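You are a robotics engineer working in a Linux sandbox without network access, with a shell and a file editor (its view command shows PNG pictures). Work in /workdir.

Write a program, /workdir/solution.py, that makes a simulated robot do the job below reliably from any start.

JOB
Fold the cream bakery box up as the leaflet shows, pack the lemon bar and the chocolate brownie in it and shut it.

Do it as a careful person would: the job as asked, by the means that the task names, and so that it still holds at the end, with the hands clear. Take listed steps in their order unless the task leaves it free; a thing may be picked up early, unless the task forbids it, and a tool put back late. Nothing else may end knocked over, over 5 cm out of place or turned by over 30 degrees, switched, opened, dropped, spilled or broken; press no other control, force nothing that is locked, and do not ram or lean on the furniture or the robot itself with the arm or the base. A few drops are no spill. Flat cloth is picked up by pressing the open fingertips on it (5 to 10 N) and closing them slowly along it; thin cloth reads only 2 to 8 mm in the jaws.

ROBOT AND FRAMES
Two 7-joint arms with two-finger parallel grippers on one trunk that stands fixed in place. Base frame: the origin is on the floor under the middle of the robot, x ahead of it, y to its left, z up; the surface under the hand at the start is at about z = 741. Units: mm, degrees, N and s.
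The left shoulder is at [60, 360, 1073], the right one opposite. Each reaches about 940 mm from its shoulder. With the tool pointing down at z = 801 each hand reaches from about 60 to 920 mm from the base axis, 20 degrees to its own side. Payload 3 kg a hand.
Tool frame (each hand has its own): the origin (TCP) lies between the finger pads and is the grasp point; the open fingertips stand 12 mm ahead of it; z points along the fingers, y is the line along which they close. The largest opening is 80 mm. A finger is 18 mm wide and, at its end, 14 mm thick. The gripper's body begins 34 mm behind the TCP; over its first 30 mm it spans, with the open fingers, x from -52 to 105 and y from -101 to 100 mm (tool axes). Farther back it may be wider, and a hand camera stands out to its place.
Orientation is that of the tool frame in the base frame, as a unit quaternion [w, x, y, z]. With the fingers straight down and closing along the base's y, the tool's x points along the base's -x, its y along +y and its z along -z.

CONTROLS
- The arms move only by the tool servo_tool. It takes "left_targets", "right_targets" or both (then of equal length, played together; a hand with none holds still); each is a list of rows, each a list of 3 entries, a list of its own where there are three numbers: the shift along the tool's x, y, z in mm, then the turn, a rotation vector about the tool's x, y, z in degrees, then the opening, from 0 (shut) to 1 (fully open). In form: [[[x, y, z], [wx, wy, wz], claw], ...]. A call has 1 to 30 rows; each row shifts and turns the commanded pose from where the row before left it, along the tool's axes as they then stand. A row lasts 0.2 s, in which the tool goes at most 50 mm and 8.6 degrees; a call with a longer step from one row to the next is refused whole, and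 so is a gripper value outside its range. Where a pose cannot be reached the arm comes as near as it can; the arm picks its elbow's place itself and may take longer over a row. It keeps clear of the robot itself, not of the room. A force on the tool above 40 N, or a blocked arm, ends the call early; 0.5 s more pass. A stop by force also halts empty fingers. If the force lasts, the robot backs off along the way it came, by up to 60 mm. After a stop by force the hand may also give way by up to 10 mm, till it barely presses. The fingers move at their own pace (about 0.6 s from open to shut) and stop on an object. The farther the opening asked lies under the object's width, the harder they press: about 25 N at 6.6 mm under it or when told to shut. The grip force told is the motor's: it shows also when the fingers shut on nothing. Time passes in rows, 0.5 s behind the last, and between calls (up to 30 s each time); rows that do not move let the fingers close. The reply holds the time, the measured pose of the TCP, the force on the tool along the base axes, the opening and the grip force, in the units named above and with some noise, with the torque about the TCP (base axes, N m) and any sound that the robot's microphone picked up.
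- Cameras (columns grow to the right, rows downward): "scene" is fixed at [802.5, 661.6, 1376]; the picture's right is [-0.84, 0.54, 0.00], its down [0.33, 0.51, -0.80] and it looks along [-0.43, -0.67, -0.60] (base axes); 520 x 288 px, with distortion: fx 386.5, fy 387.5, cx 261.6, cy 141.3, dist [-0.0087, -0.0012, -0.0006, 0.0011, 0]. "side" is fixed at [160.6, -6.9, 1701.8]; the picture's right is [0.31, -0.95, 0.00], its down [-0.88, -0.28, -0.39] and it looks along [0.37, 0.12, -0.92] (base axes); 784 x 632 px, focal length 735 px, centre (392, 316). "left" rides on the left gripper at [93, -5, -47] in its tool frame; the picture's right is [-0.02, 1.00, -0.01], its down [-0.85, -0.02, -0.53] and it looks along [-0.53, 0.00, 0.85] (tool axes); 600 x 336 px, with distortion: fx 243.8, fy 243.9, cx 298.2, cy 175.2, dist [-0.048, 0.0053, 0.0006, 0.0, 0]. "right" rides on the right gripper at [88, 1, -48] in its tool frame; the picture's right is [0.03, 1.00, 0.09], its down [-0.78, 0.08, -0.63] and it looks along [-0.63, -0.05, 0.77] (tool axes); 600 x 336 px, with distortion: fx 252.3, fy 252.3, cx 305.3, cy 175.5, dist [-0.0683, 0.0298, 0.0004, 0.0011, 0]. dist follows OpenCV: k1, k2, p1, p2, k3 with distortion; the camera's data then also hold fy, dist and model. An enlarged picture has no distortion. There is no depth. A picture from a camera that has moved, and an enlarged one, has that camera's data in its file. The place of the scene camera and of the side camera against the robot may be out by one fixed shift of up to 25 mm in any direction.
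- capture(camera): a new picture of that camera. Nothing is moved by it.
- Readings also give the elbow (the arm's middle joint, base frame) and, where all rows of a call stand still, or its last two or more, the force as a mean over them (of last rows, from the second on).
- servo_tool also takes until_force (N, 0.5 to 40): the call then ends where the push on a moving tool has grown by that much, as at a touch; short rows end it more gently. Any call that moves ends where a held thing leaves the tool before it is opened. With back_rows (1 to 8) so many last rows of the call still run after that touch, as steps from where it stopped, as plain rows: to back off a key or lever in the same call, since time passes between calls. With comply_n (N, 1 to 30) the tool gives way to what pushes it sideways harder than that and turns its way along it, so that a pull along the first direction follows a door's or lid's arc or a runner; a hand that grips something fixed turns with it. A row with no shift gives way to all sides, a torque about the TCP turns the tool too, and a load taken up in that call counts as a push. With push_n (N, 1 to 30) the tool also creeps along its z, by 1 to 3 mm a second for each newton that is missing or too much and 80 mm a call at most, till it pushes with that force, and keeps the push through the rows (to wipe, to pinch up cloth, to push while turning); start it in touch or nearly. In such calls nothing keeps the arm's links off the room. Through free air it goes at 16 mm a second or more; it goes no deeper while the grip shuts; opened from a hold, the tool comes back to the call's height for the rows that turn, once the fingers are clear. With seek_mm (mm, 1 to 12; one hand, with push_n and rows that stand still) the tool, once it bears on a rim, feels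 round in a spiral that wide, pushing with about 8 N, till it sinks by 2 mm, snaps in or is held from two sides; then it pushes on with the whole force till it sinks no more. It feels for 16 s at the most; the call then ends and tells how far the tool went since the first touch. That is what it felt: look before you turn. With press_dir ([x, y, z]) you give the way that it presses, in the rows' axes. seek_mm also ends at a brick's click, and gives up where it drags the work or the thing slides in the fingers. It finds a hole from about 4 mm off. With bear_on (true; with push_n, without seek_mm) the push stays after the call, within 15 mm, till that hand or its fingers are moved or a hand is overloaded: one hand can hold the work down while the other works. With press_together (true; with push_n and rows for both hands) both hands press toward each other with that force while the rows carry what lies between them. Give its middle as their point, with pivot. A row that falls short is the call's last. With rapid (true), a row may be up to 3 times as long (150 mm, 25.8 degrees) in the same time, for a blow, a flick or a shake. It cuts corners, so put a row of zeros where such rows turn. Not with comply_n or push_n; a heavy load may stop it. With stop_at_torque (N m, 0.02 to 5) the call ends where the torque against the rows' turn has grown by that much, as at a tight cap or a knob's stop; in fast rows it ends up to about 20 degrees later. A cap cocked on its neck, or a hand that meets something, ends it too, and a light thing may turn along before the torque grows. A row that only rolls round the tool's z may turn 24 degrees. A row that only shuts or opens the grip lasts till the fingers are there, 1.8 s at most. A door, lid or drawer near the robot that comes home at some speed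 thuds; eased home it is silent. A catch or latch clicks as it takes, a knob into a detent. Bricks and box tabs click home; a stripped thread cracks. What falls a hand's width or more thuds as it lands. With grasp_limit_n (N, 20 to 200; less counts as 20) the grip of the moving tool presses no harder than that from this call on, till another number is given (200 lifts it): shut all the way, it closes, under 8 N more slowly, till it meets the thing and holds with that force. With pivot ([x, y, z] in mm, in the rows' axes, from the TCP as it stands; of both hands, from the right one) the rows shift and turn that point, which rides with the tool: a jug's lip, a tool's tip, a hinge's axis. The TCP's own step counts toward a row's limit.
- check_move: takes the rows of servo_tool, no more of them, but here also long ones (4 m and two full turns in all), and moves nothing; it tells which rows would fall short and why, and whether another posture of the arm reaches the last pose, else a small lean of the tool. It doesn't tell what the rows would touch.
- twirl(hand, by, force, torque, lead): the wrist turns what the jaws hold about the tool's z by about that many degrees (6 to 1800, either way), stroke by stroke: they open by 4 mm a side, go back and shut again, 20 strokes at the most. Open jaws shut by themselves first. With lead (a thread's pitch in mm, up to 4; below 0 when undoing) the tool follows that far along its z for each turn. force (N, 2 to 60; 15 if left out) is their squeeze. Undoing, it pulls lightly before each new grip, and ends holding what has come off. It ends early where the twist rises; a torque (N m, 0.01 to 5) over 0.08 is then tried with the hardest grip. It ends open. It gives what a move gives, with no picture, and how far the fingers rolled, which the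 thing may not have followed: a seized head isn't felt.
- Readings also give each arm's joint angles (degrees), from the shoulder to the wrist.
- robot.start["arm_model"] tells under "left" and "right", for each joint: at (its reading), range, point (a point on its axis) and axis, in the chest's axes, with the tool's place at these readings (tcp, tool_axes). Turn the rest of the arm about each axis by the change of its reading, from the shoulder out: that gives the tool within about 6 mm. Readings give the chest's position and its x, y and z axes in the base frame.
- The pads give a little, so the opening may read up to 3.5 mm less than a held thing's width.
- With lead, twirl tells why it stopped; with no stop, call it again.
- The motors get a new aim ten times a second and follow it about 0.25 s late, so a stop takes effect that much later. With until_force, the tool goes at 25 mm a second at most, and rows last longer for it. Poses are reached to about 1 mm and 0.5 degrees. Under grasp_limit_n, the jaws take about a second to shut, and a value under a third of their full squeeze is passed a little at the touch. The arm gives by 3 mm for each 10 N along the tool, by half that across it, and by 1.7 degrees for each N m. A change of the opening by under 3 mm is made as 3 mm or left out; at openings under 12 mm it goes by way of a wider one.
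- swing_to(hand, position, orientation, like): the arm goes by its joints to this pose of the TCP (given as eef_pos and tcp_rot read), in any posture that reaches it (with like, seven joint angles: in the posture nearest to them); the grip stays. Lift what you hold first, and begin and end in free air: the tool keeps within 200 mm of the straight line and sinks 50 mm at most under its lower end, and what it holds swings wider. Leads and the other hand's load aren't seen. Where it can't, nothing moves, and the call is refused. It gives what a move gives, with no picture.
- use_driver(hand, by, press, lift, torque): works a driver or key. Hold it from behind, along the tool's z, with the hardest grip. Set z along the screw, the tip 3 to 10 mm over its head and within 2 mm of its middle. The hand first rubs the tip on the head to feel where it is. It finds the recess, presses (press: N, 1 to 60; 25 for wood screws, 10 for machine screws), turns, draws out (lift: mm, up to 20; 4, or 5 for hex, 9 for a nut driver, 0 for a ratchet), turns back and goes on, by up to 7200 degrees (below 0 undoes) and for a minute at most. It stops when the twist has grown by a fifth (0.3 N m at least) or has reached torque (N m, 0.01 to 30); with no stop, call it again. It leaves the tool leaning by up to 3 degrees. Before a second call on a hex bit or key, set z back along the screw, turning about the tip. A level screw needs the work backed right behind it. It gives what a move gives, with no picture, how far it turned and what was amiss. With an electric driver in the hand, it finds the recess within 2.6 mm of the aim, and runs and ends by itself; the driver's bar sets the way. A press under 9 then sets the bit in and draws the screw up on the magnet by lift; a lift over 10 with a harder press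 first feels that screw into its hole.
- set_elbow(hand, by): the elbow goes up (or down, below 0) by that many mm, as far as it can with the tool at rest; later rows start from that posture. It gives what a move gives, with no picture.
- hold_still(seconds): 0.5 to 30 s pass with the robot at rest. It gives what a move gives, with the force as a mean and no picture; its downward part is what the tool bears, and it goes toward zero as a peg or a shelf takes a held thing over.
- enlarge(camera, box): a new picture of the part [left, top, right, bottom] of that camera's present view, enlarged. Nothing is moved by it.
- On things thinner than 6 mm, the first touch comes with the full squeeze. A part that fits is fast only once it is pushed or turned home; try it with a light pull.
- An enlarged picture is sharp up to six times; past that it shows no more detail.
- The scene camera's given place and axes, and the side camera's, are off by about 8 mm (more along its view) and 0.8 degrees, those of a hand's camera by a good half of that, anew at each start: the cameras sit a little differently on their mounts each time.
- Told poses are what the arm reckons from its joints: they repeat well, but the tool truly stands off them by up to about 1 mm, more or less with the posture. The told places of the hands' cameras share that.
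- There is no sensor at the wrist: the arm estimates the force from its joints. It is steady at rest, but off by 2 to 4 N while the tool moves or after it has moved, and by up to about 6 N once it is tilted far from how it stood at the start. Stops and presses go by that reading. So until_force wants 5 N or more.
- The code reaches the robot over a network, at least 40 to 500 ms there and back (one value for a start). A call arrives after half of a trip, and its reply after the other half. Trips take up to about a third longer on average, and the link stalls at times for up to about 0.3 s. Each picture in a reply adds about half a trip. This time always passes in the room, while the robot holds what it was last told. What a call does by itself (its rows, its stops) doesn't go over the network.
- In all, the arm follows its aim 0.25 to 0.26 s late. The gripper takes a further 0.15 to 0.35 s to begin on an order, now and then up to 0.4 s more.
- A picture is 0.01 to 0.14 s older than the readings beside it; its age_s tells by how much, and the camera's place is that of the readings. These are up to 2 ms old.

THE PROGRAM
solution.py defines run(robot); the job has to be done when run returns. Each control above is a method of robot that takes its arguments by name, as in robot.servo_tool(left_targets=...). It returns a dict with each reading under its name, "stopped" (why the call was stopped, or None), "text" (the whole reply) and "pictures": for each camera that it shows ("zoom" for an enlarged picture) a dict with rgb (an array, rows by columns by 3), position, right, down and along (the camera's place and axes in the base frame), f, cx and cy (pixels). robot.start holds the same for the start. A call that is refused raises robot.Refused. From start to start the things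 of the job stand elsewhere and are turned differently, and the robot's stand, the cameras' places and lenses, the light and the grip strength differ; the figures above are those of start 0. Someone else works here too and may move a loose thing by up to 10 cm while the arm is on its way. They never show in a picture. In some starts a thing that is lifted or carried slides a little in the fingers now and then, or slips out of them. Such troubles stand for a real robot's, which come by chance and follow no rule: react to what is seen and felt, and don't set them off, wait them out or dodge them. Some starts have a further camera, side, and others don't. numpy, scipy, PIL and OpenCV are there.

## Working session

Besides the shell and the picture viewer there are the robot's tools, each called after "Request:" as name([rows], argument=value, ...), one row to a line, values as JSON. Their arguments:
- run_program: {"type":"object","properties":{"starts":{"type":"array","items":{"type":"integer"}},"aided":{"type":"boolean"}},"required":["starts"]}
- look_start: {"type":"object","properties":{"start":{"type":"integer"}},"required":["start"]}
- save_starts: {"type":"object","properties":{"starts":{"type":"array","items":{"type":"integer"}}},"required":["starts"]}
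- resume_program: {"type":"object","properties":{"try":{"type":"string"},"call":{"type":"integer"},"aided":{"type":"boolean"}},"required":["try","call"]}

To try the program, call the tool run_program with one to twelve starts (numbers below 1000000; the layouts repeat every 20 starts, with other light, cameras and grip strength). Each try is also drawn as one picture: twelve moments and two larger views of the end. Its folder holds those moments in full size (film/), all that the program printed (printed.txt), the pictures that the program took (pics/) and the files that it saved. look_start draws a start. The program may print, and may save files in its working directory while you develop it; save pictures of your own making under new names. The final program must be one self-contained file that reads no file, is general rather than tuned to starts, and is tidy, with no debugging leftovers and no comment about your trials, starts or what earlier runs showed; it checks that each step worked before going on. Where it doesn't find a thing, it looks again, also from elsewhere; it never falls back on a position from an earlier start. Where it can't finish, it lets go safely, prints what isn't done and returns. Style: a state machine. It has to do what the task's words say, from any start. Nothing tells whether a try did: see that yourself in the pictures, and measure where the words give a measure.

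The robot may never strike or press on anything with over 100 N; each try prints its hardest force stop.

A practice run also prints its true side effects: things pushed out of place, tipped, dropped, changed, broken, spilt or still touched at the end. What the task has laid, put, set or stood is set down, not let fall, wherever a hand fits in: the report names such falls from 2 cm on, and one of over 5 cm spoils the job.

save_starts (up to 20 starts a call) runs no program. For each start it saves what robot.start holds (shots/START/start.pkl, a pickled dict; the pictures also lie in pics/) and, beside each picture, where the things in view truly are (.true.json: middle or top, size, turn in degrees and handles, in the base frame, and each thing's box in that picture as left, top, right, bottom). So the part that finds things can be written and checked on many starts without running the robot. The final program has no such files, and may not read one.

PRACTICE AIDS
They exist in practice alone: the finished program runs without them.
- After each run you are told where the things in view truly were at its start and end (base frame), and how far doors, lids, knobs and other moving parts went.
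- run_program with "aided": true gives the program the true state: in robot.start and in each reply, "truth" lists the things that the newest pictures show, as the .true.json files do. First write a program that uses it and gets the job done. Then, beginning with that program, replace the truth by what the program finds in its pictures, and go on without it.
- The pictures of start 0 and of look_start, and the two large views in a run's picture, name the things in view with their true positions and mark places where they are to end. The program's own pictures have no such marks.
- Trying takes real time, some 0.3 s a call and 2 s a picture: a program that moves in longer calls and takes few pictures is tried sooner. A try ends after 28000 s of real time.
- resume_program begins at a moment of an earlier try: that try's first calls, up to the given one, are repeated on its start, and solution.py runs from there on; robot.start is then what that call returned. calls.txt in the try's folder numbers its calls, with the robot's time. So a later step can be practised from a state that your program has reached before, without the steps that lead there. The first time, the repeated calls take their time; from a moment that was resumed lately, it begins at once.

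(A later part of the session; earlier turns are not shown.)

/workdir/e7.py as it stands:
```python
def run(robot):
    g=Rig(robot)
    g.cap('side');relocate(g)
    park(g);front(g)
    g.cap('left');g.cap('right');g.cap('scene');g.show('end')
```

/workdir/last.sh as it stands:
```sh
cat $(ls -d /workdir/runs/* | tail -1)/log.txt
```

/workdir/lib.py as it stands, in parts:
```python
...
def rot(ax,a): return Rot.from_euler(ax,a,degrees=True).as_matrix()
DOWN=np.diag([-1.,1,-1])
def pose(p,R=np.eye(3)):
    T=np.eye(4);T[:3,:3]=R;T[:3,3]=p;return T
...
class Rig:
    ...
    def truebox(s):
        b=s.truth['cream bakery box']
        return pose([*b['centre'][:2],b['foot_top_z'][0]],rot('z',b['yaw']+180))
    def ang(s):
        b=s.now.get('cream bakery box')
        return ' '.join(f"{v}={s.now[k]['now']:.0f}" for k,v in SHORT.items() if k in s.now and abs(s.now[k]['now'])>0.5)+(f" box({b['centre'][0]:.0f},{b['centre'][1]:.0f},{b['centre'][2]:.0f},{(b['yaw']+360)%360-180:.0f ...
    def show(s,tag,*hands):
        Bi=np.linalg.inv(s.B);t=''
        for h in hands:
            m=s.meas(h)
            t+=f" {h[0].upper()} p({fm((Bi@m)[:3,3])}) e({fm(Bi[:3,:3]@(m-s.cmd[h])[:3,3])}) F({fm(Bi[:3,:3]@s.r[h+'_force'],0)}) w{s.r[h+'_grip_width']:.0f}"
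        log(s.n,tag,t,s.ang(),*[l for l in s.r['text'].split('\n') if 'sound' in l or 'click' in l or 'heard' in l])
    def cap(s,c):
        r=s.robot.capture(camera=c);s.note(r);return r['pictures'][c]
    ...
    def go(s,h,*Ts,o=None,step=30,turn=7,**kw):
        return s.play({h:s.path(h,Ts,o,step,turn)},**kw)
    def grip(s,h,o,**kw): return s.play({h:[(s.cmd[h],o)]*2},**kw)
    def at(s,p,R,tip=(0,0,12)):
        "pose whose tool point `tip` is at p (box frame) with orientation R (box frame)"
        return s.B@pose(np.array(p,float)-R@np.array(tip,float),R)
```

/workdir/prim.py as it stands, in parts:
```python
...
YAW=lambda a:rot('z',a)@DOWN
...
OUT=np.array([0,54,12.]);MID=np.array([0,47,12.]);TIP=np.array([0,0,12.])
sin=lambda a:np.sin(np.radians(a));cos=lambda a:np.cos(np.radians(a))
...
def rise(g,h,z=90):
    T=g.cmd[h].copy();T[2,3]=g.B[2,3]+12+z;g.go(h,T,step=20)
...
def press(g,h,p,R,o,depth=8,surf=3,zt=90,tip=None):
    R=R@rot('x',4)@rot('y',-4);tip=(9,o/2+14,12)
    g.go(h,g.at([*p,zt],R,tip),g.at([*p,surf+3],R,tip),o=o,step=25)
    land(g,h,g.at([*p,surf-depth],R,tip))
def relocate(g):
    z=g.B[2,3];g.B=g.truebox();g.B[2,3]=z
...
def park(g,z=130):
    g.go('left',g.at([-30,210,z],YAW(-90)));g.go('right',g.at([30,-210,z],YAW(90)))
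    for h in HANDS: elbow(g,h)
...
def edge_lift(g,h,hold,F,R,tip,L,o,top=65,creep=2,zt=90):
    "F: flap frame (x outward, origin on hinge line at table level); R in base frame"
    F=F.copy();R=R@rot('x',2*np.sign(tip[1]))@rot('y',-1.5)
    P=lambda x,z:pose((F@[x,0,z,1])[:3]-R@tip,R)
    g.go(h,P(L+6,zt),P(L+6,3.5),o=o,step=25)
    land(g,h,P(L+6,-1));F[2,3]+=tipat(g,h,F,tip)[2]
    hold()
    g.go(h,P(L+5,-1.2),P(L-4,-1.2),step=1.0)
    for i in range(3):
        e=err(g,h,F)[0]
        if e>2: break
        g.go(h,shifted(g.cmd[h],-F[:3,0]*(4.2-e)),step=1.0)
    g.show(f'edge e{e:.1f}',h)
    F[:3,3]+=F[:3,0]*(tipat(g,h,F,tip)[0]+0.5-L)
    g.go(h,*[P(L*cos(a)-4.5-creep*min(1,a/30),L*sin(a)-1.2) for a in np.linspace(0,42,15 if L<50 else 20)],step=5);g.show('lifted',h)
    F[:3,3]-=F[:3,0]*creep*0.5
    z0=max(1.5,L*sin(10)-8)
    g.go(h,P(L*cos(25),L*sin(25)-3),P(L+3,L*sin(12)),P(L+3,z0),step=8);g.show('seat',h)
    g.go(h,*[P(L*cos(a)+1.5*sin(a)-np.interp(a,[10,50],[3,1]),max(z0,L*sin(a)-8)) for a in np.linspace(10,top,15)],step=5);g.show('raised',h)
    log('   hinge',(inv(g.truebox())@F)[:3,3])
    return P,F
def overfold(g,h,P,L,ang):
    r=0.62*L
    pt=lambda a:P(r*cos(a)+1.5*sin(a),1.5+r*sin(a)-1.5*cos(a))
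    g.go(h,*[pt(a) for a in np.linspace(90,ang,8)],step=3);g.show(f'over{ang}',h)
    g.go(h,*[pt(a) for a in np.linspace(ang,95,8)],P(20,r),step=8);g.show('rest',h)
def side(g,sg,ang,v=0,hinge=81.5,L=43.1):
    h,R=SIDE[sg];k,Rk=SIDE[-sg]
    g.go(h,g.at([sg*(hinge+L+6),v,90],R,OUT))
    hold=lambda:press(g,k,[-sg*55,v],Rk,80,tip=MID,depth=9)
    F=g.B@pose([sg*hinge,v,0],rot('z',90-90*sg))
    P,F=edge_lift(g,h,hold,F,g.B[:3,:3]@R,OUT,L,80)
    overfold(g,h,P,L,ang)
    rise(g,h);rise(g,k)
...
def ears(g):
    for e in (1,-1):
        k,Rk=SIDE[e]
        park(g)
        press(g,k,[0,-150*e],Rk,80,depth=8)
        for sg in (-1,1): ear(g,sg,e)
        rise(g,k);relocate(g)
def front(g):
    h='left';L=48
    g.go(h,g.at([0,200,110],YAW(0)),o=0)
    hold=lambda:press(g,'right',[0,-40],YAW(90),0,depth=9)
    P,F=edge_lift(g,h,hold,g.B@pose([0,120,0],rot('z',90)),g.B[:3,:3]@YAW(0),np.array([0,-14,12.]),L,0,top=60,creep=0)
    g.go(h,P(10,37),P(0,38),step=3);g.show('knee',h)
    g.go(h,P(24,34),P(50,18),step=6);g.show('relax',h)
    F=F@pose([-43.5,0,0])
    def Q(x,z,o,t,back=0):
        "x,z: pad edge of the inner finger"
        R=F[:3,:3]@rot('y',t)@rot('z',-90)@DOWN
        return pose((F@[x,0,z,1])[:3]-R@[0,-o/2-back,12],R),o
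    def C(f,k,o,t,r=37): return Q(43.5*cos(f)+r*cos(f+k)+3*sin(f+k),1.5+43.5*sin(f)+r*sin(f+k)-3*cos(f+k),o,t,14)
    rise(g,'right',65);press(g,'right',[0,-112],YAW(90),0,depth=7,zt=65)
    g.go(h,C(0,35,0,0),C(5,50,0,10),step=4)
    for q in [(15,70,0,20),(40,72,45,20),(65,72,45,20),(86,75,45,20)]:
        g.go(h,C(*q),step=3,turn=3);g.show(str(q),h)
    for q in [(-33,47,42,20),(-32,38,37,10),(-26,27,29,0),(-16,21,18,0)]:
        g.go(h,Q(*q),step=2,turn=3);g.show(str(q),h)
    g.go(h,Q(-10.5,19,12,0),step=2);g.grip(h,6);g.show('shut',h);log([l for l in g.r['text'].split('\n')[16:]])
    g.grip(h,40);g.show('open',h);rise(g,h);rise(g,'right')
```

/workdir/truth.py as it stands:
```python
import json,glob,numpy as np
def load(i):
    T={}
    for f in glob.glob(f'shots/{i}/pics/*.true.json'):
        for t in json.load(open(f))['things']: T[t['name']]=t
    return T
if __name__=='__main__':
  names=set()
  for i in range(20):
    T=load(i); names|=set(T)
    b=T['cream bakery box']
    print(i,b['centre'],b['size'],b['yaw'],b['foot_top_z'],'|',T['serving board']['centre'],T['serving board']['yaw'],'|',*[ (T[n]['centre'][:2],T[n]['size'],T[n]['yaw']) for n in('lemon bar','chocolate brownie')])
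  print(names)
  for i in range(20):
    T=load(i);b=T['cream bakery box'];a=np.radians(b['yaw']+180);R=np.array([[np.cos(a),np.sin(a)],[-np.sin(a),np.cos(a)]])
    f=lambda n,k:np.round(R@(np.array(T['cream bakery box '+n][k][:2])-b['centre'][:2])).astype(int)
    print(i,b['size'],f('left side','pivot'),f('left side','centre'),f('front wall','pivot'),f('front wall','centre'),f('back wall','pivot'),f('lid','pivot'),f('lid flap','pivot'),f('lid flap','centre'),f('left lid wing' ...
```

View /workdir/start0/pics/000_side.png

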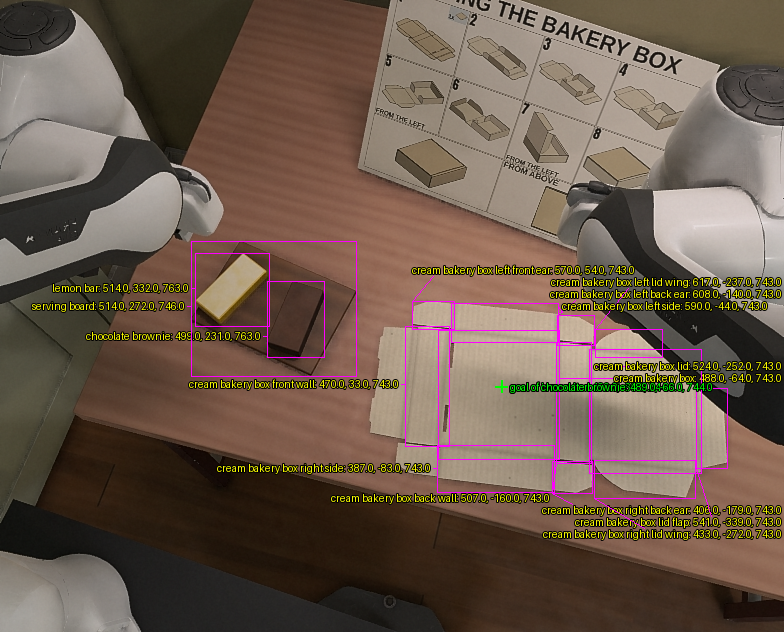

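```bash
cd /workdir && cat runs/033_start10/log.txt | sed 's/Ls=.*Rbe=[0-9]* //' ; python -c "
from truth import *
T=load(10)
for k in ['cream bakery box wall top','cream bakery box inner wall','cream bakery box lid','cream bakery box','lemon bar']: print(T[k])
print(T.keys())
"
```

```text
resumed /workdir/runs/032_start10/states.pkl
   elbow right [35.4, 8.5, -39.3, 143.8, 10.5, 30.0, -108.7] [-10.9, 6.5, 5.5, 144.1, -1.3, 29.2, -100.3]
19 edge e3.9  L p(-0.2,179.2,13.5) e(0.1,3.9,1.1) F(-0,13,6) w0 box(474,-197,736,6,t0)
20 lifted  L p(0.0,166.8,45.2) e(0.4,3.9,0.7) F(-2,11,3) w0 F=1 T=27 I=16 box(474,-198,736,6,t0)
21 seat  L p(-0.8,182.8,15.9) e(-0.5,0.0,0.9) F(-1,-1,-0) w0 F=1 T=10 I=2 box(474,-197,736,6,t0)
22 raised  L p(-0.1,158.5,47.9) e(0.2,2.4,0.8) F(-3,7,3) w0 F=6 T=36 I=15 box(474,-197,736,6,t0)
   hinge [ -1.  118.3   1.1]
23 knee  L p(0.0,132.4,53.1) e(0.4,0.7,1.5) F(-1,3,2) w0 F=1 T=77 I=15 box(475,-197,736,6,t0)
24 relax  L p(-0.3,181.7,32.4) e(0.0,-0.1,0.9) F(-1,1,-0) w0 F=1 T=38 I=4 box(475,-197,736,6,t0)
29 (15, 70, 0, 20)  L p(0.2,141.0,57.7) e(0.2,0.8,0.8) F(-2,4,-0) w0 F=8 T=65 I=8 B=2 box(474,-197,740,6,t2)
30 (40, 72, 45, 20)  L p(0.4,136.5,65.9) e(0.3,1.1,1.1) F(-2,4,1) w44 F=14 T=90 I=12 B=7 box(474,-198,746,6,t7)
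31 (65, 72, 45, 20)  L p(0.3,106.8,68.5) e(0.3,0.2,0.3) F(-2,0,-0) w45 F=-1 T=54 I=3 box(474,-197,737,6,t0)
32 (86, 75, 45, 20)  L p(-0.0,82.8,60.2) e(-0.0,0.6,0.5) F(-1,0,-0) w45 F=-1 T=54 I=3 box(474,-197,737,6,t0)
33 (-33, 47, 42, 20)  L p(0.7,66.0,52.8) e(0.7,0.4,0.6) F(-1,1,-1) w42 F=-1 T=54 I=3 box(474,-197,737,6,t0)
34 (-32, 38, 37, 10)  L p(0.0,63.4,48.0) e(0.1,0.4,0.3) F(-1,0,-1) w39 F=-1 T=54 I=3 box(474,-197,737,6,t0)
35 (-26, 27, 29, 0)  L p(0.4,64.2,41.0) e(0.4,1.0,0.9) F(-1,1,1) w29 F=-1 T=54 I=3 box(474,-197,737,6,t0)
36 (-16, 21, 18, 0)  L p(0.3,68.0,34.1) e(0.4,0.3,-0.0) F(0,0,0) w18 F=-1 T=54 I=3 box(474,-197,737,6,t0)
38 shut  L p(0.2,70.6,32.6) e(0.2,0.4,0.5) F(-0,-0,-1) w6 F=-1 T=54 I=3 box(474,-197,737,6,t0)
['right_gripper_force: 25.8', 'right_joint angles: [-3.7, 26.1, 8.9, 147.5, -4.2, 2.6, -87.6]', 'right_elbow: [272.9, -361.1, 1321.0]', "left joints allow a turn about the tool's z of: [300.0, -80.0]", 'chest position: [-0.2, 0.1, 1073.0]', 'chest axes: [[1.0, 0.0, 0.0003], [0.0, 1.0, -0.0001], [-0.0003, 0.0001, 1.0]]']
39 open  L p(-0.0,70.7,32.8) e(0.0,0.5,0.7) F(-0,-0,-1) w40 F=-1 T=54 I=3 box(474,-197,737,6,t0)
44 end  F=-1 T=54 I=3 box(474,-197,737,6,t0)
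{'name': 'cream bakery box wall top', 'centre': [460.0, -71.0, 736.0], 'moves': 'turns', 'axis': [1.0, 0.1, 0.0], 'pivot': [460.0, -74.0, 736.0], 'now': -0.0, 'shut_open': [90.0, 0.0], 'box': [70, -12, 130, 89]}Traceback (most recent call last):
  File "<string>", line 4, in <module>
    for k in ['cream bakery box wall top','cream bakery box inner wall','cream bakery box lid','cream bakery box','lemon bar']: print(T[k])
                                                                                                                                      ~^^^
KeyError: 'cream bakery box inner wall'
```

View /workdir/runs/033_start10/film.png

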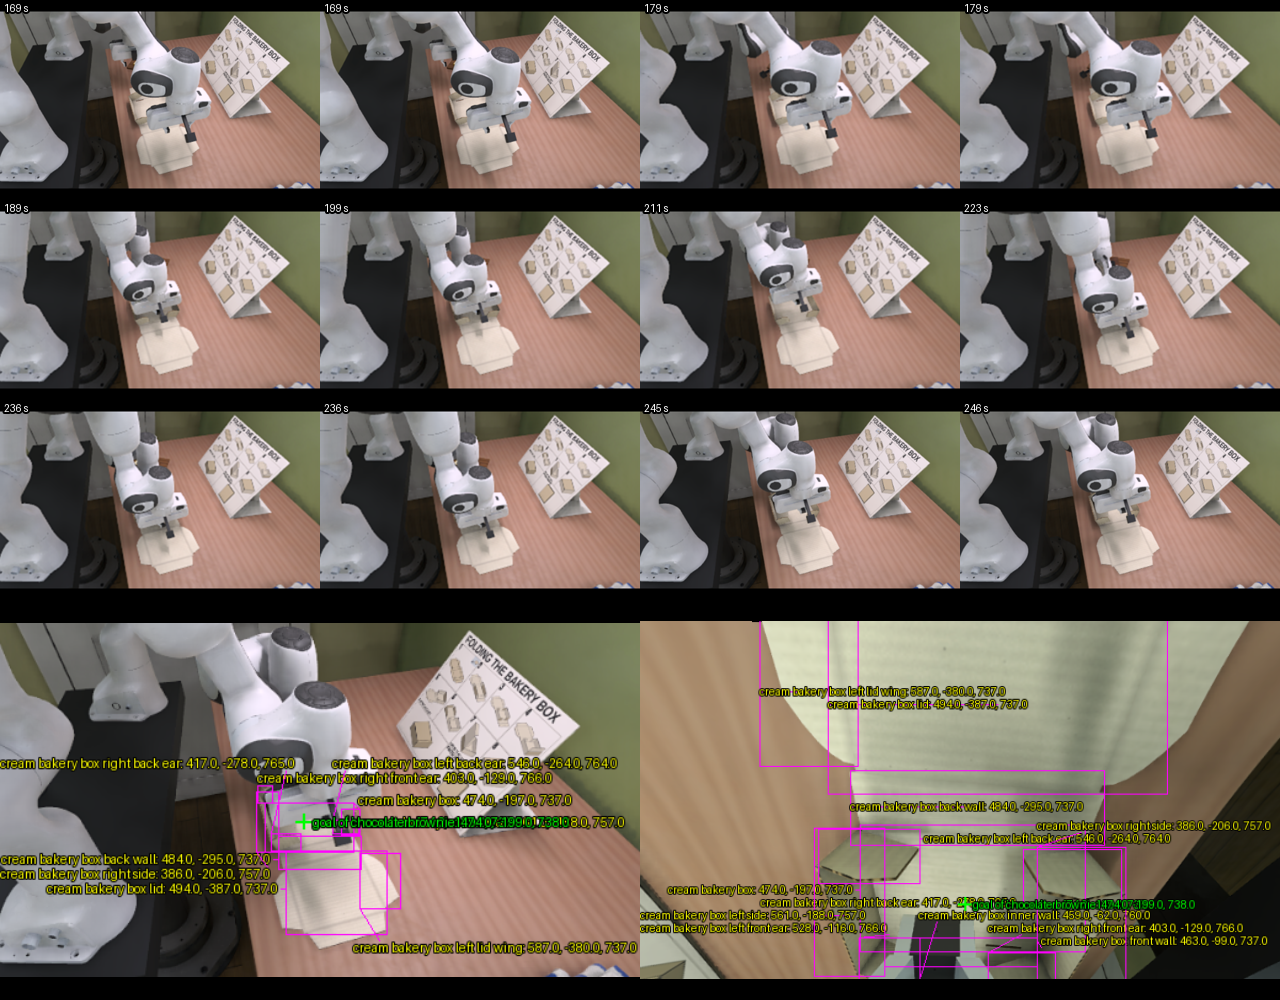

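```bash
cd /workdir && python - <<'E'
s=open('prim.py').read()
i=s.index('def front(g)')
s=s[:i]+'''def front(g):
    h='left';L=91.5
    g.go(h,g.at([0,200,110],YAW(0)),o=14)
    hold=lambda:press(g,'right',[0,-52],YAW(90)@rot('y',-4),0,depth=9)
    P,F=edge_lift(g,h,hold,g.B@pose([0,76.5,0],rot('z',90)),g.B[:3,:3]@YAW(0),np.array([0,-21,12.]),L,14,top=None,creep=2)
    def Q(x,z,o,t,back=0):
        "x,z: pad edge of the inner finger"
        R=F[:3,:3]@rot('y',t)@rot('z',-90)@DOWN
        return pose((F@[x,0,z,1])[:3]-R@[0,-o/2-back,12],R),o
    def E(f,k): return Q(43.5*cos(f)+48*cos(f+k)+1.5*sin(f+k)-1,1.5+43.5*sin(f)+48*sin(f+k)-8,14,0,14)
    def C(f,k,o,t,r=39): return Q(43.5*cos(f)+r*cos(f+k)+1.5*sin(f+k)-1,1.5+43.5*sin(f)+r*sin(f+k)-1.5*cos(f+k),o,t,14)
    g.go(h,*[E(10+8*s,5+65*s) for s in np.linspace(0,1,12)],step=4);g.show('knee',h)
    for a,b in [(0,.5),(.5,1)]:
        g.go(h,*[C(20+68*s,70,14+30*s,18*s) for s in np.linspace(a,b,8)],step=3,turn=3);g.show('arc',h)
    for q in [(-30,49,40,18),(-32,44,37,15),(-31,36,35,12),(-26,27,29,8),(-17,21,19,3)]:
        g.go(h,Q(*q),step=2,turn=3);g.show(str(q),h,'right')
        if q[1]==36: rise(g,'right');g.go('right',g.at([0,-200,110],YAW(90)))
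    g.go(h,Q(-10.5,19,12,0),step=2);g.grip(h,6);g.show('shut',h)
    g.grip(h,40);g.show('open',h);rise(g,h);rise(g,'right')
'''
s=s.replace("""    g.go(h,*[P(L*cos(a)+1.5*sin(a)-np""","""    if top: g.go(h,*[P(L*cos(a)+1.5*sin(a)-np""")
open('prim.py','w').write(s)
E
cat lib.py prim.py e7.py > solution.py
```

```text
(no output)
```

Request:
resume_program(try="021_start10", call=62, aided=true)

```text
start 10: the program ran to its end; ended at 220 s after 19 calls; force stops 0; side effects: bake box is still touched; bake box inner is still touched; picture: runs/034_start10/film.png
truly, at the start (base frame, mm): cream bakery box middle [472.0, -193.0, 736.0], turned -174.0 degrees; lemon bar middle [460.0, 151.0, 758.0], turned 55.0 degrees; cream bakery box inside top [472.0, -195.0, 738.0], turned -174.0 degrees; chocolate brownie middle [536.0, 123.0, 758.0], turned -91.0 degrees; serving board middle [506.0, 153.0, 740.0], turned -116.0 degrees; cream bakery box back wall middle [481.0, -291.0, 736.0], turned to -0.0 degrees (shut 90.0, open 0.0); cream bakery box left back ear middle [584.0, -281.0, 736.0], turned to 0.0 degrees (shut 90.0, open 0.0); cream bakery box left side middle [574.0, -183.0, 736.0], turned to 0.0 degrees (shut 90.0, open 0.0); cream bakery box right back ear middle [379.0, -301.0, 736.0], turned to 0.0 degrees (shut 90.0, open 0.0); cream bakery box right side middle [369.0, -203.0, 736.0], turned to 0.0 degrees (shut 90.0, open 0.0); cream bakery box lid middle [490.0, -384.0, 736.0], turned to 0.0 degrees (shut 90.0, open 0.0); cream bakery box left lid wing middle [583.0, -378.0, 736.0], turned to 0.0 degrees (shut 90.0, open 0.0); cream bakery box front wall middle [462.0, -96.0, 736.0], turned to -0.0 degrees (shut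 90.0, open 0.0); cream bakery box right lid wing middle [398.0, -396.0, 736.0], turned to 0.0 degrees (shut 90.0, open 0.0); cream bakery box wall top middle [460.0, -71.0, 736.0], turned to -0.0 degrees (shut 90.0, open 0.0); cream bakery box left front ear middle [565.0, -84.0, 736.0], turned to -0.0 degrees (shut 90.0, open 0.0)
truly, at the end (base frame, mm): cream bakery box middle [475.0, -199.0, 736.0], turned -174.0 degrees; lemon bar middle [460.0, 151.0, 758.0], turned 55.0 degrees; cream bakery box inside top [476.0, -200.0, 738.0], turned -174.0 degrees; chocolate brownie middle [536.0, 123.0, 758.0], turned -91.0 degrees; cream bakery box wall top middle [468.0, -130.0, 781.0], turned to 61.1 degrees (shut 90.0, open 0.0); cream bakery box inner wall middle [471.0, -153.0, 785.0], turned to 14.5 degrees (shut 90.0, open 0.0); cream bakery box front wall middle [467.0, -124.0, 758.0], turned to 95.4 degrees (shut 90.0, open 0.0); cream bakery box back wall middle [486.0, -296.0, 736.0], turned to 0.1 degrees (shut 90.0, open 0.0); cream bakery box left back ear middle [545.0, -266.0, 762.0], turned to 87.5 degrees (shut 90.0, open 0.0); cream bakery box right front ear middle [406.0, -148.0, 762.0], turned to 125.5 degrees (shut 90.0, open 0.0); cream bakery box left front ear middle [532.0, -134.0, 762.0], turned to 123.3 degrees (shut 90.0, open 0.0); cream bakery box right back ear middle [422.0, -279.0, 762.0], turned to 86.3 degrees (shut 90.0, open 0.0); cream bakery box left side middle [560.0, -189.0, 758.0], turned to 79.3 degrees (shut 90.0, open 0.0); cream bakery box right side middle [390.0, -208.0, 758.0], turned to 78.6 degrees (shut 90.0, open 0.0); cream bakery box lid middle [496.0, -389.0, 737.0], turned to -0.1 degrees (shut 90.0, open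 0.0); cream bakery box left lid wing middle [589.0, -382.0, 737.0], turned to 0.1 degrees (shut 90.0, open 0.0)
truly, parts that move: cream bakery box back wall turns from 90 (shut) to 0 (open) degrees: -0 at the start, -0 to 0.1 on the way, 0.1 at the end; cream bakery box left back ear turns from 90 (shut) to 0 (open) degrees: 0 at the start, 0 to 87.6 on the way, 87.5 at the end; cream bakery box left side turns from 90 (shut) to 0 (open) degrees: 0 at the start, 0 to 79.3 on the way, 79.3 at the end; cream bakery box right back ear turns from 90 (shut) to 0 (open) degrees: 0 at the start, 0 to 86.3 on the way, 86.3 at the end; cream bakery box right side turns from 90 (shut) to 0 (open) degrees: 0 at the start, 0 to 78.6 on the way, 78.6 at the end; cream bakery box lid turns from 90 (shut) to 0 (open) degrees: 0 at the start, -0.1 to 0 on the way, -0.1 at the end; cream bakery box left lid wing turns from 90 (shut) to 0 (open) degrees: 0 at the start, 0 to 0.1 on the way, 0.1 at the end; cream bakery box front wall turns from 90 (shut) to 0 (open) degrees: -0 at the start, -0 to 95.7 on the way, 95.4 at the end
```

```bash
cd /workdir && ./last.sh
```

```text
resumed /workdir/runs/033_start10/states.pkl
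   elbow right [35.4, 8.5, -39.3, 143.8, 10.5, 30.0, -108.7] [-10.9, 6.5, 5.5, 144.1, -1.3, 29.2, -100.3]
19 edge e2.5  L p(-0.4,187.1,13.8) e(-0.2,2.5,1.2) F(-1,8,4) w13 Ls=72 Rs=71 Lfe=87 Rfe=85 Lbe=88 Rbe=86 box(474,-197,736,6,t0)
20 lifted  L p(0.0,160.0,74.6) e(0.3,2.3,0.7) F(-1,7,2) w14 Ls=72 Rs=71 Lfe=87 Rfe=85 Lbe=88 Rbe=86 F=29 T=16 I=14 box(474,-198,736,6,t0)
21 seat  L p(-0.4,190.0,22.8) e(-0.1,0.3,1.1) F(-0,-1,-1) w14 Ls=72 Rs=71 Lfe=87 Rfe=85 Lbe=88 Rbe=86 F=10 T=4 I=1 box(474,-198,736,6,t0)
   hinge [-0.9 75.7  1.1]
22 knee  L p(0.3,140.1,70.1) e(0.3,1.0,2.0) F(-1,4,1) w14 Ls=72 Rs=71 Lfe=87 Rfe=85 Lbe=88 Rbe=86 F=21 T=54 I=14 box(475,-198,736,6,t0)
23 arc  L p(0.1,109.4,79.6) e(0.2,0.8,1.2) F(-1,3,1) w28 Ls=72 Rs=71 Lfe=87 Rfe=85 Lbe=88 Rbe=86 F=54 T=61 I=10 box(475,-198,736,6,t0)
24 arc  L p(0.4,77.2,64.3) e(0.4,-0.3,1.9) F(-1,2,3) w44 Ls=74 Rs=73 Lfe=109 Rfe=110 Lbe=88 Rbe=86 F=90 T=57 I=9 box(475,-198,736,6,t0)
25 (-30, 49, 40, 18)  L p(0.5,69.3,60.1) e(0.6,2.0,4.7) F(-5,8,8) w40 R p(14.7,-46.0,16.1) e(1.6,-1.2,8.0) F(-2,-2,20) w0 Ls=77 Rs=77 Lfe=119 Rfe=120 Lbe=88 Rbe=86 F=96 T=58 I=10 box(475,-198,736,6,t0)
26 (-32, 44, 37, 15)  L p(0.8,66.0,60.0) e(0.8,2.4,8.0) F(-4,13,16) w37 R p(14.9,-46.2,16.1) e(1.8,-1.4,8.0) F(-2,-3,20) w0 Ls=78 Rs=77 Lfe=121 Rfe=124 Lbe=88 Rbe=86 F=96 T=59 I=13 box(475,-198,736,6,t0)
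   SHORT left [ -0.9  -2.2 -14. ]  | , 1.0]]
27 short  L p(0.9,64.0,59.4) e(0.9,0.7,14.2) F(-7,14,28) w34 R p(14.8,-46.9,16.2) e(1.7,-2.1,8.1) F(-3,-4,20) w0 Ls=79 Rs=78 Lfe=123 Rfe=125 Lbe=88 Rbe=86 F=95 T=61 I=14 box(475,-199,736,6,t0)
[35.1, 38.1, 14.4, 114.4, -0.5, 17.0, 51.9] [-3.4, 27.4, 17.0, 146.4, 12.2, 2.1, -96.7]
every row is in reach
```

```bash
cd /workdir
python - <<'E'
s=open('prim.py').read()
i=s.index('def overfold');j=s.index('def side(')
s=s[:i]+'''def overfold(g,h,P,L,ang):
    r=L-6
    pt=lambda a:P(r*cos(a)+1.5*sin(a),1.5+r*sin(a)-1.5*cos(a))
    a0=80
    for a in ang:
        g.go(h,*[pt(a) for a in np.linspace(a0,a,10)],step=2.5);g.show(f'over{a}',h)
        if np.linalg.norm(g.r[h+'_force'])>24: g.hold(10);g.show('dwell',h);ang[:]=[]
        g.go(h,*[pt(a) for a in np.linspace(a,95,8)],P(20,r),step=8);g.show('rest',h)
'''+s[j:]
open('prim.py','w').write(s)
E
cat > e8.py <<'E'
def run(robot):
    g=Rig(robot);g.B=g.truebox()
    g.cap('scene')
    park(g)
    g.go('right',g.at([140,0,110],YAW(90),OUT))
    side(g,-1,[145,155,163,170,176,182]);relocate(g)
    side(g,1,[150,160,168,174,180]);g.cap('scene');relocate(g)
    ears(g);park(g)
    g.cap('left');g.cap('right');g.cap('scene');g.show('end')
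    front(g)
    g.cap('left');g.cap('right');g.cap('scene');g.show('end')
E
cat lib.py prim.py e8.py > solution.py
```

```text
(no output)
```

Request:
run_program(starts=[10], aided=true)

```text
start 10: the program ran to its end; ended at 44 s after 16 calls; force stops 0; side effects: bake box is still touched; bake box right side is still touched; picture: runs/035_start10/film.png
truly, at the start (base frame, mm): cream bakery box middle [472.0, -193.0, 736.0], turned -174.0 degrees; lemon bar middle [460.0, 151.0, 758.0], turned 55.0 degrees; cream bakery box inside top [472.0, -195.0, 738.0], turned -174.0 degrees; chocolate brownie middle [536.0, 123.0, 758.0], turned -91.0 degrees; serving board middle [506.0, 153.0, 740.0], turned -116.0 degrees; cream bakery box back wall middle [481.0, -291.0, 736.0], turned to -0.0 degrees (shut 90.0, open 0.0); cream bakery box left back ear middle [584.0, -281.0, 736.0], turned to 0.0 degrees (shut 90.0, open 0.0); cream bakery box left side middle [574.0, -183.0, 736.0], turned to 0.0 degrees (shut 90.0, open 0.0); cream bakery box right back ear middle [379.0, -301.0, 736.0], turned to 0.0 degrees (shut 90.0, open 0.0); cream bakery box right side middle [369.0, -203.0, 736.0], turned to 0.0 degrees (shut 90.0, open 0.0); cream bakery box lid middle [490.0, -384.0, 736.0], turned to 0.0 degrees (shut 90.0, open 0.0); cream bakery box left lid wing middle [583.0, -378.0, 736.0], turned to 0.0 degrees (shut 90.0, open 0.0); cream bakery box front wall middle [462.0, -96.0, 736.0], turned to -0.0 degrees (shut 90.0, open 0.0); cream bakery box right lid wing middle [398.0, -396.0, 736.0], turned to 0.0 degrees (shut 90.0, open 0.0); cream bakery box wall top middle [460.0, -71.0, 736.0], turned to -0.0 degrees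 (shut 90.0, open 0.0); cream bakery box left front ear middle [565.0, -84.0, 736.0], turned to -0.0 degrees (shut 90.0, open 0.0)
truly, at the end (base frame, mm): cream bakery box middle [476.0, -193.0, 736.0], turned -174.0 degrees; lemon bar middle [460.0, 151.0, 758.0], turned 55.0 degrees; cream bakery box inside top [476.0, -195.0, 738.0], turned -174.0 degrees; chocolate brownie middle [536.0, 123.0, 758.0], turned -91.0 degrees; cream bakery box left side middle [579.0, -182.0, 737.0], turned to 1.4 degrees (shut 90.0, open 0.0); cream bakery box right side middle [386.0, -203.0, 756.0], turned to 65.3 degrees (shut 90.0, open 0.0); cream bakery box left front ear middle [568.0, -83.0, 737.0], turned to 0.0 degrees (shut 90.0, open 0.0); cream bakery box left back ear middle [589.0, -279.0, 737.0], turned to 0.0 degrees (shut 90.0, open 0.0); cream bakery box right back ear middle [397.0, -300.0, 756.0], turned to 0.0 degrees (shut 90.0, open 0.0); cream bakery box right front ear middle [376.0, -103.0, 756.0], turned to 0.0 degrees (shut 90.0, open 0.0); cream bakery box front wall middle [466.0, -95.0, 737.0], turned to 0.6 degrees (shut 90.0, open 0.0); cream bakery box back wall middle [487.0, -291.0, 736.0], turned to 0.0 degrees (shut 90.0, open 0.0); cream bakery box wall top middle [463.0, -71.0, 737.0], turned to -0.0 degrees (shut 90.0, open 0.0); cream bakery box inner wall middle [461.0, -46.0, 737.0], turned to -0.0 degrees (shut 90.0, open 0.0); cream bakery box left lid wing middle [589.0, -376.0, 737.0], turned to 0.2 degrees (shut 90.0, open 0.0); cream bakery box right lid wing middle [404.0, -396.0, 737.0], turned to 0.0 degrees (shut 90.0, open 0.0)
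truly, parts that move: cream bakery box back wall turns from 90 (shut) to 0 (open) degrees: -0 at the start, -0 to 1.1 on the way, 0 at the end; cream bakery box left back ear turns from 90 (shut) to 0 (open) degrees: 0 at the start, 0 to 0 on the way, 0 at the end; cream bakery box left side turns from 90 (shut) to 0 (open) degrees: 0 at the start, 0 to 3.5 on the way, 1.4 at the end; cream bakery box right back ear turns from 90 (shut) to 0 (open) degrees: 0 at the start, 0 to 0 on the way, 0 at the end; cream bakery box right side turns from 90 (shut) to 0 (open) degrees: 0 at the start, 0 to 66.2 on the way, 65.3 at the end; cream bakery box lid turns from 90 (shut) to 0 (open) degrees: 0 at the start, 0 to 0 on the way, 0 at the end; cream bakery box left lid wing turns from 90 (shut) to 0 (open) degrees: 0 at the start, 0 to 0.2 on the way, 0.2 at the end; cream bakery box front wall turns from 90 (shut) to 0 (open) degrees: -0 at the start, -0 to 0.6 on the way, 0.6 at the end
```

```bash
cd /workdir && ./last.sh
```

```text
   elbow right [2.4, 6.4, -7.0, 144.2, 1.8, 29.5, -102.4] [-18.9, 6.6, 13.8, 144.2, -3.0, 29.4, -98.6]
11 edge e3.7  L p(-177.8,0.3,14.8) e(-3.7,-0.1,1.3) F(-8,1,4) w79  box(472,-193,736,6,t0)
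12 lifted  L p(-167.3,0.7,41.2) e(-6.6,0.4,-1.2) F(-14,1,-1) w78 Ls=4 Rs=20 F=1 B=1 box(476,-193,741,6,t3)
13 seat  L p(-181.0,0.8,16.5) e(-0.6,0.5,0.3) F(-1,0,0) w80 Ls=1 Rs=13 F=1 box(476,-193,736,6,t0)
14 raised  L p(-156.4,0.4,46.7) e(-3.6,0.0,0.9) F(-8,2,2) w79 Ls=1 Rs=54 F=1 box(476,-193,736,6,t0)
   hinge [-84.7   0.4   0.9]
   SHORT left [ -2.7 -44.7  -4.5]  | , 1.0]]
15 short  L p(-149.2,-2.2,44.9) e(-44.5,-2.6,6.1) F(-9,-0,8) w79 R p(111.5,8.5,18.0) e(3.5,0.4,7.7) F(6,-0,13) w79 Ls=1 Rs=66 F=1 box(476,-193,736,6,t0)
[47.6, 40.8, 17.4, 108.5, -18.1, 32.0, -7.8] [0.8, 36.0, 15.5, 125.5, -20.6, 16.5, -63.5]
left hand would fall short: row 1 (row 1: the arm would meet the other arm; short by 44.0 mm and 1.0 degrees; no clear posture reaches the last pose from here; it does with the tool turned by [23.0, -19.0, -1.0] degrees about the base axes)
```

View /workdir/v/a.png

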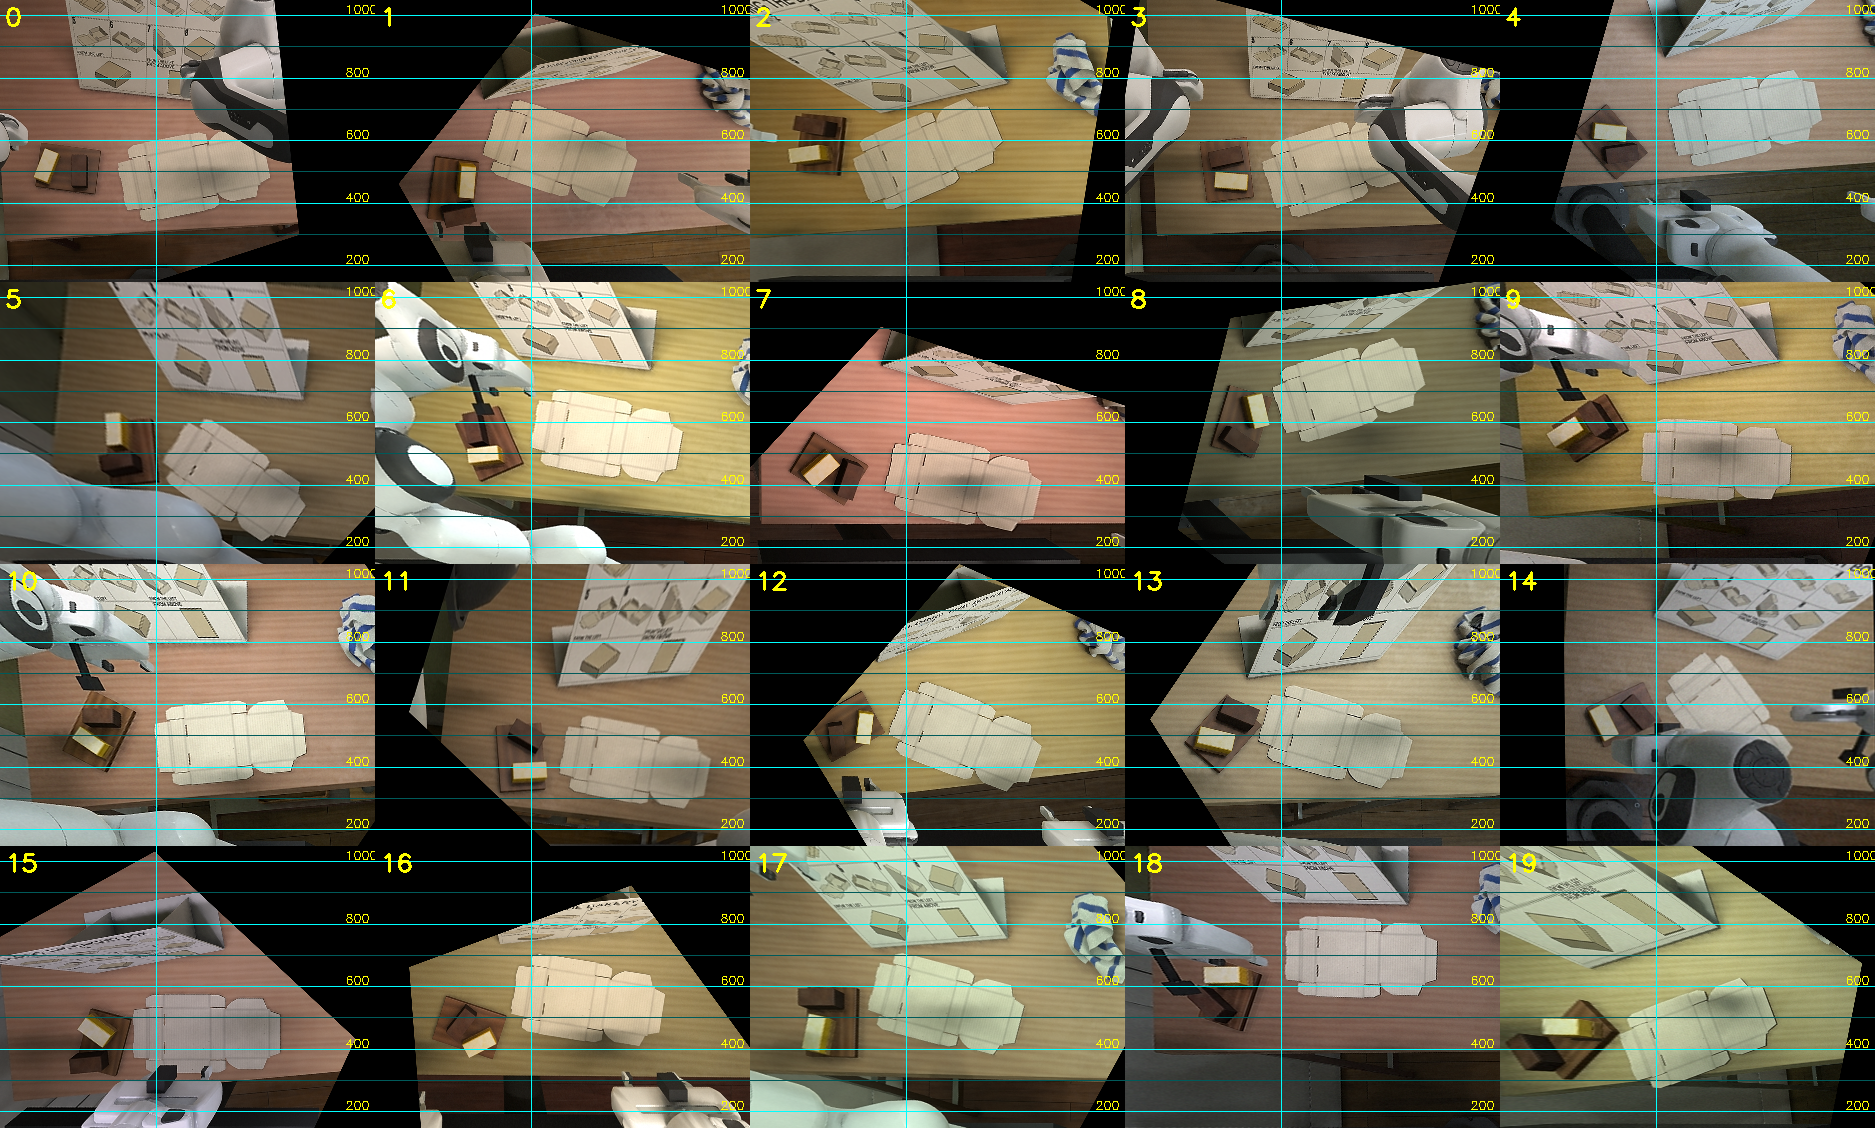

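```bash
cd /workdir && python -c "
from truth import *
import pickle
for i in (0,18):
  T=load(i)
  for k in T:
    if 'box ' not in k or 'inside' in k: print(T[k])
s=pickle.load(open('shots/0/start.pkl','rb'))
print(s.keys()); print(s['arm_model'])
print([ (i,list(pickle.load(open(f'shots/{i}/start.pkl','rb'))['pictures'])) for i in range(20) if 'side' in pickle.load(open(f'shots/{i}/start.pkl','rb'))['pictures']].__len__())
"
```

```text
{'name': 'cream bakery box', 'centre': [488.0, -64.0, 743.0], 'size': [163.0, 153.0, 3.0], 'yaw': -169.0, 'tilt': 0, 'foot_top_z': [741.0, 744.0], 'box': [-24, 68, 65, 195]}
{'name': 'lemon bar', 'centre': [514.0, 332.0, 763.0], 'size': [96.0, 46.0, 25.0], 'yaw': 159.0, 'tilt': 0, 'foot_top_z': [751.0, 775.0], 'box': [239, 107, 298, 191]}
{'name': 'cream bakery box inside', 'top': [489.0, -66.0, 744.0], 'size': [136.0, 116.0], 'yaw': -169.0}
{'name': 'chocolate brownie', 'centre': [499.0, 231.0, 763.0], 'size': [96.0, 46.0, 25.0], 'yaw': 179.0, 'tilt': 0, 'foot_top_z': [751.0, 775.0], 'box': [147, 99, 212, 181]}
{'name': 'serving board', 'centre': [514.0, 272.0, 746.0], 'size': [139.0, 190.0, 9.0], 'yaw': -8.0, 'tilt': 0, 'foot_top_z': [741.0, 751.0], 'box': [135, 82, 301, 197]}
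{'name': 'cream bakery box', 'centre': [696.0, -218.0, 751.0], 'size': [163.0, 153.0, 3.0], 'yaw': 178.0, 'tilt': 0, 'foot_top_z': [750.0, 753.0], 'box': [63, 111, 179, 182]}
{'name': 'lemon bar', 'centre': [623.0, 95.0, 773.0], 'size': [105.0, 51.0, 28.0], 'yaw': 91.0, 'tilt': 0, 'foot_top_z': [759.0, 787.0], 'box': [235, 95, 305, 132]}
{'name': 'cream bakery box inside', 'top': [695.0, -219.0, 753.0], 'size': [136.0, 116.0], 'yaw': 178.0}
{'name': 'chocolate brownie', 'centre': [539.0, 145.0, 773.0], 'size': [105.0, 51.0, 28.0], 'yaw': -134.0, 'tilt': 0, 'foot_top_z': [759.0, 787.0], 'box': [256, 13, 337, 97]}
{'name': 'serving board', 'centre': [575.0, 121.0, 755.0], 'size': [133.0, 188.0, 9.0], 'yaw': 70.0, 'tilt': 0, 'foot_top_z': [750.0, 759.0], 'box': [237, -1, 348, 142]}
dict_keys(['stopped', 'text', 'time_s', 'left_eef_pos', 'left_tcp_rot', 'left_force', 'left_moment', 'left_grip_width', 'left_gripper_force', 'left_joint angles', 'left_elbow', 'right_eef_pos', 'right_tcp_rot', 'right_force', 'right_moment', 'right_grip_width', 'right_gripper_force', 'right_joint angles', 'right_elbow', 'chest position', 'chest axes', 'pictures', 'arm_model'])
{'left': {'at': [-3.27, -15.78, 1.12, 148.82, 0.4, 46.86, -2.4], 'range': [[-164.0, 164.0], [-99.0, 99.0], [-164.0, 164.0], [6.0, 174.0], [-164.0, 164.0], [-33.0, 179.0], [-209.0, 119.0]], 'point': [[60.0, 360.0, 0.0], [60.0, 360.0, 0.0], [-25.8, 355.1, 304.1], [53.5, 358.0, 326.5], [390.2, 372.0, 124.7], [390.2, 372.0, 124.7], [478.3, 375.8, 17.9]], 'axis': [[0.0, 0.0, -1.0], [-0.057, 0.9984, 0.0], [0.2716, 0.0155, -0.9623], [-0.0382, 0.9993, 0.0053], [-0.7302, -0.0316, 0.6825], [-0.0431, 0.9991, 0.0001], [-0.0017, -0.0002, 1.0]], 'slides': [False, False, False, False, False, False, False], 'tcp': [478.5, 375.8, -82.1], 'tool_axes':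 [[-1.0, -0.0012, -0.0017], [-0.0012, 1.0, 0.0002], [0.0017, 0.0002, -1.0]]}, 'right': {'at': [16.03, 6.51, 4.91, 122.32, -0.69, 51.22, 21.3], 'range': [[-164.0, 164.0], [-99.0, 99.0], [-164.0, 164.0], [6.0, 174.0], [-164.0, 164.0], [-33.0, 179.0], [-209.0, 119.0]], 'point': [[60.0, -360.0, 0.0], [60.0, -360.0, 0.0], [94.4, -350.1, 314.0], [171.0, -320.8, 304.7], [498.2, -193.9, 128.4], [498.2, -193.9, 128.4], [580.1, -161.9, 21.3]], 'axis': [[0.0, 0.0, 1.0], [-0.2761, 0.9611, 0.0], [0.1089, 0.0313, 0.9936], [-0.3569, 0.9341, 0.0097], [0.7259, 0.2838, -0.6265], [-0.364, 0.9314, 0.0003], [-0.0003, 0.0002, -1.0]], 'slides': [False, False, False, False, False, False, False], 'tcp': [580.1, -161.8, -78.7], 'tool_axes': [[-1.0, -0.0008, 0.0003], [-0.0008, 1.0, 0.0002], [-0.0003, 0.0002, -1.0]]}}
20
```

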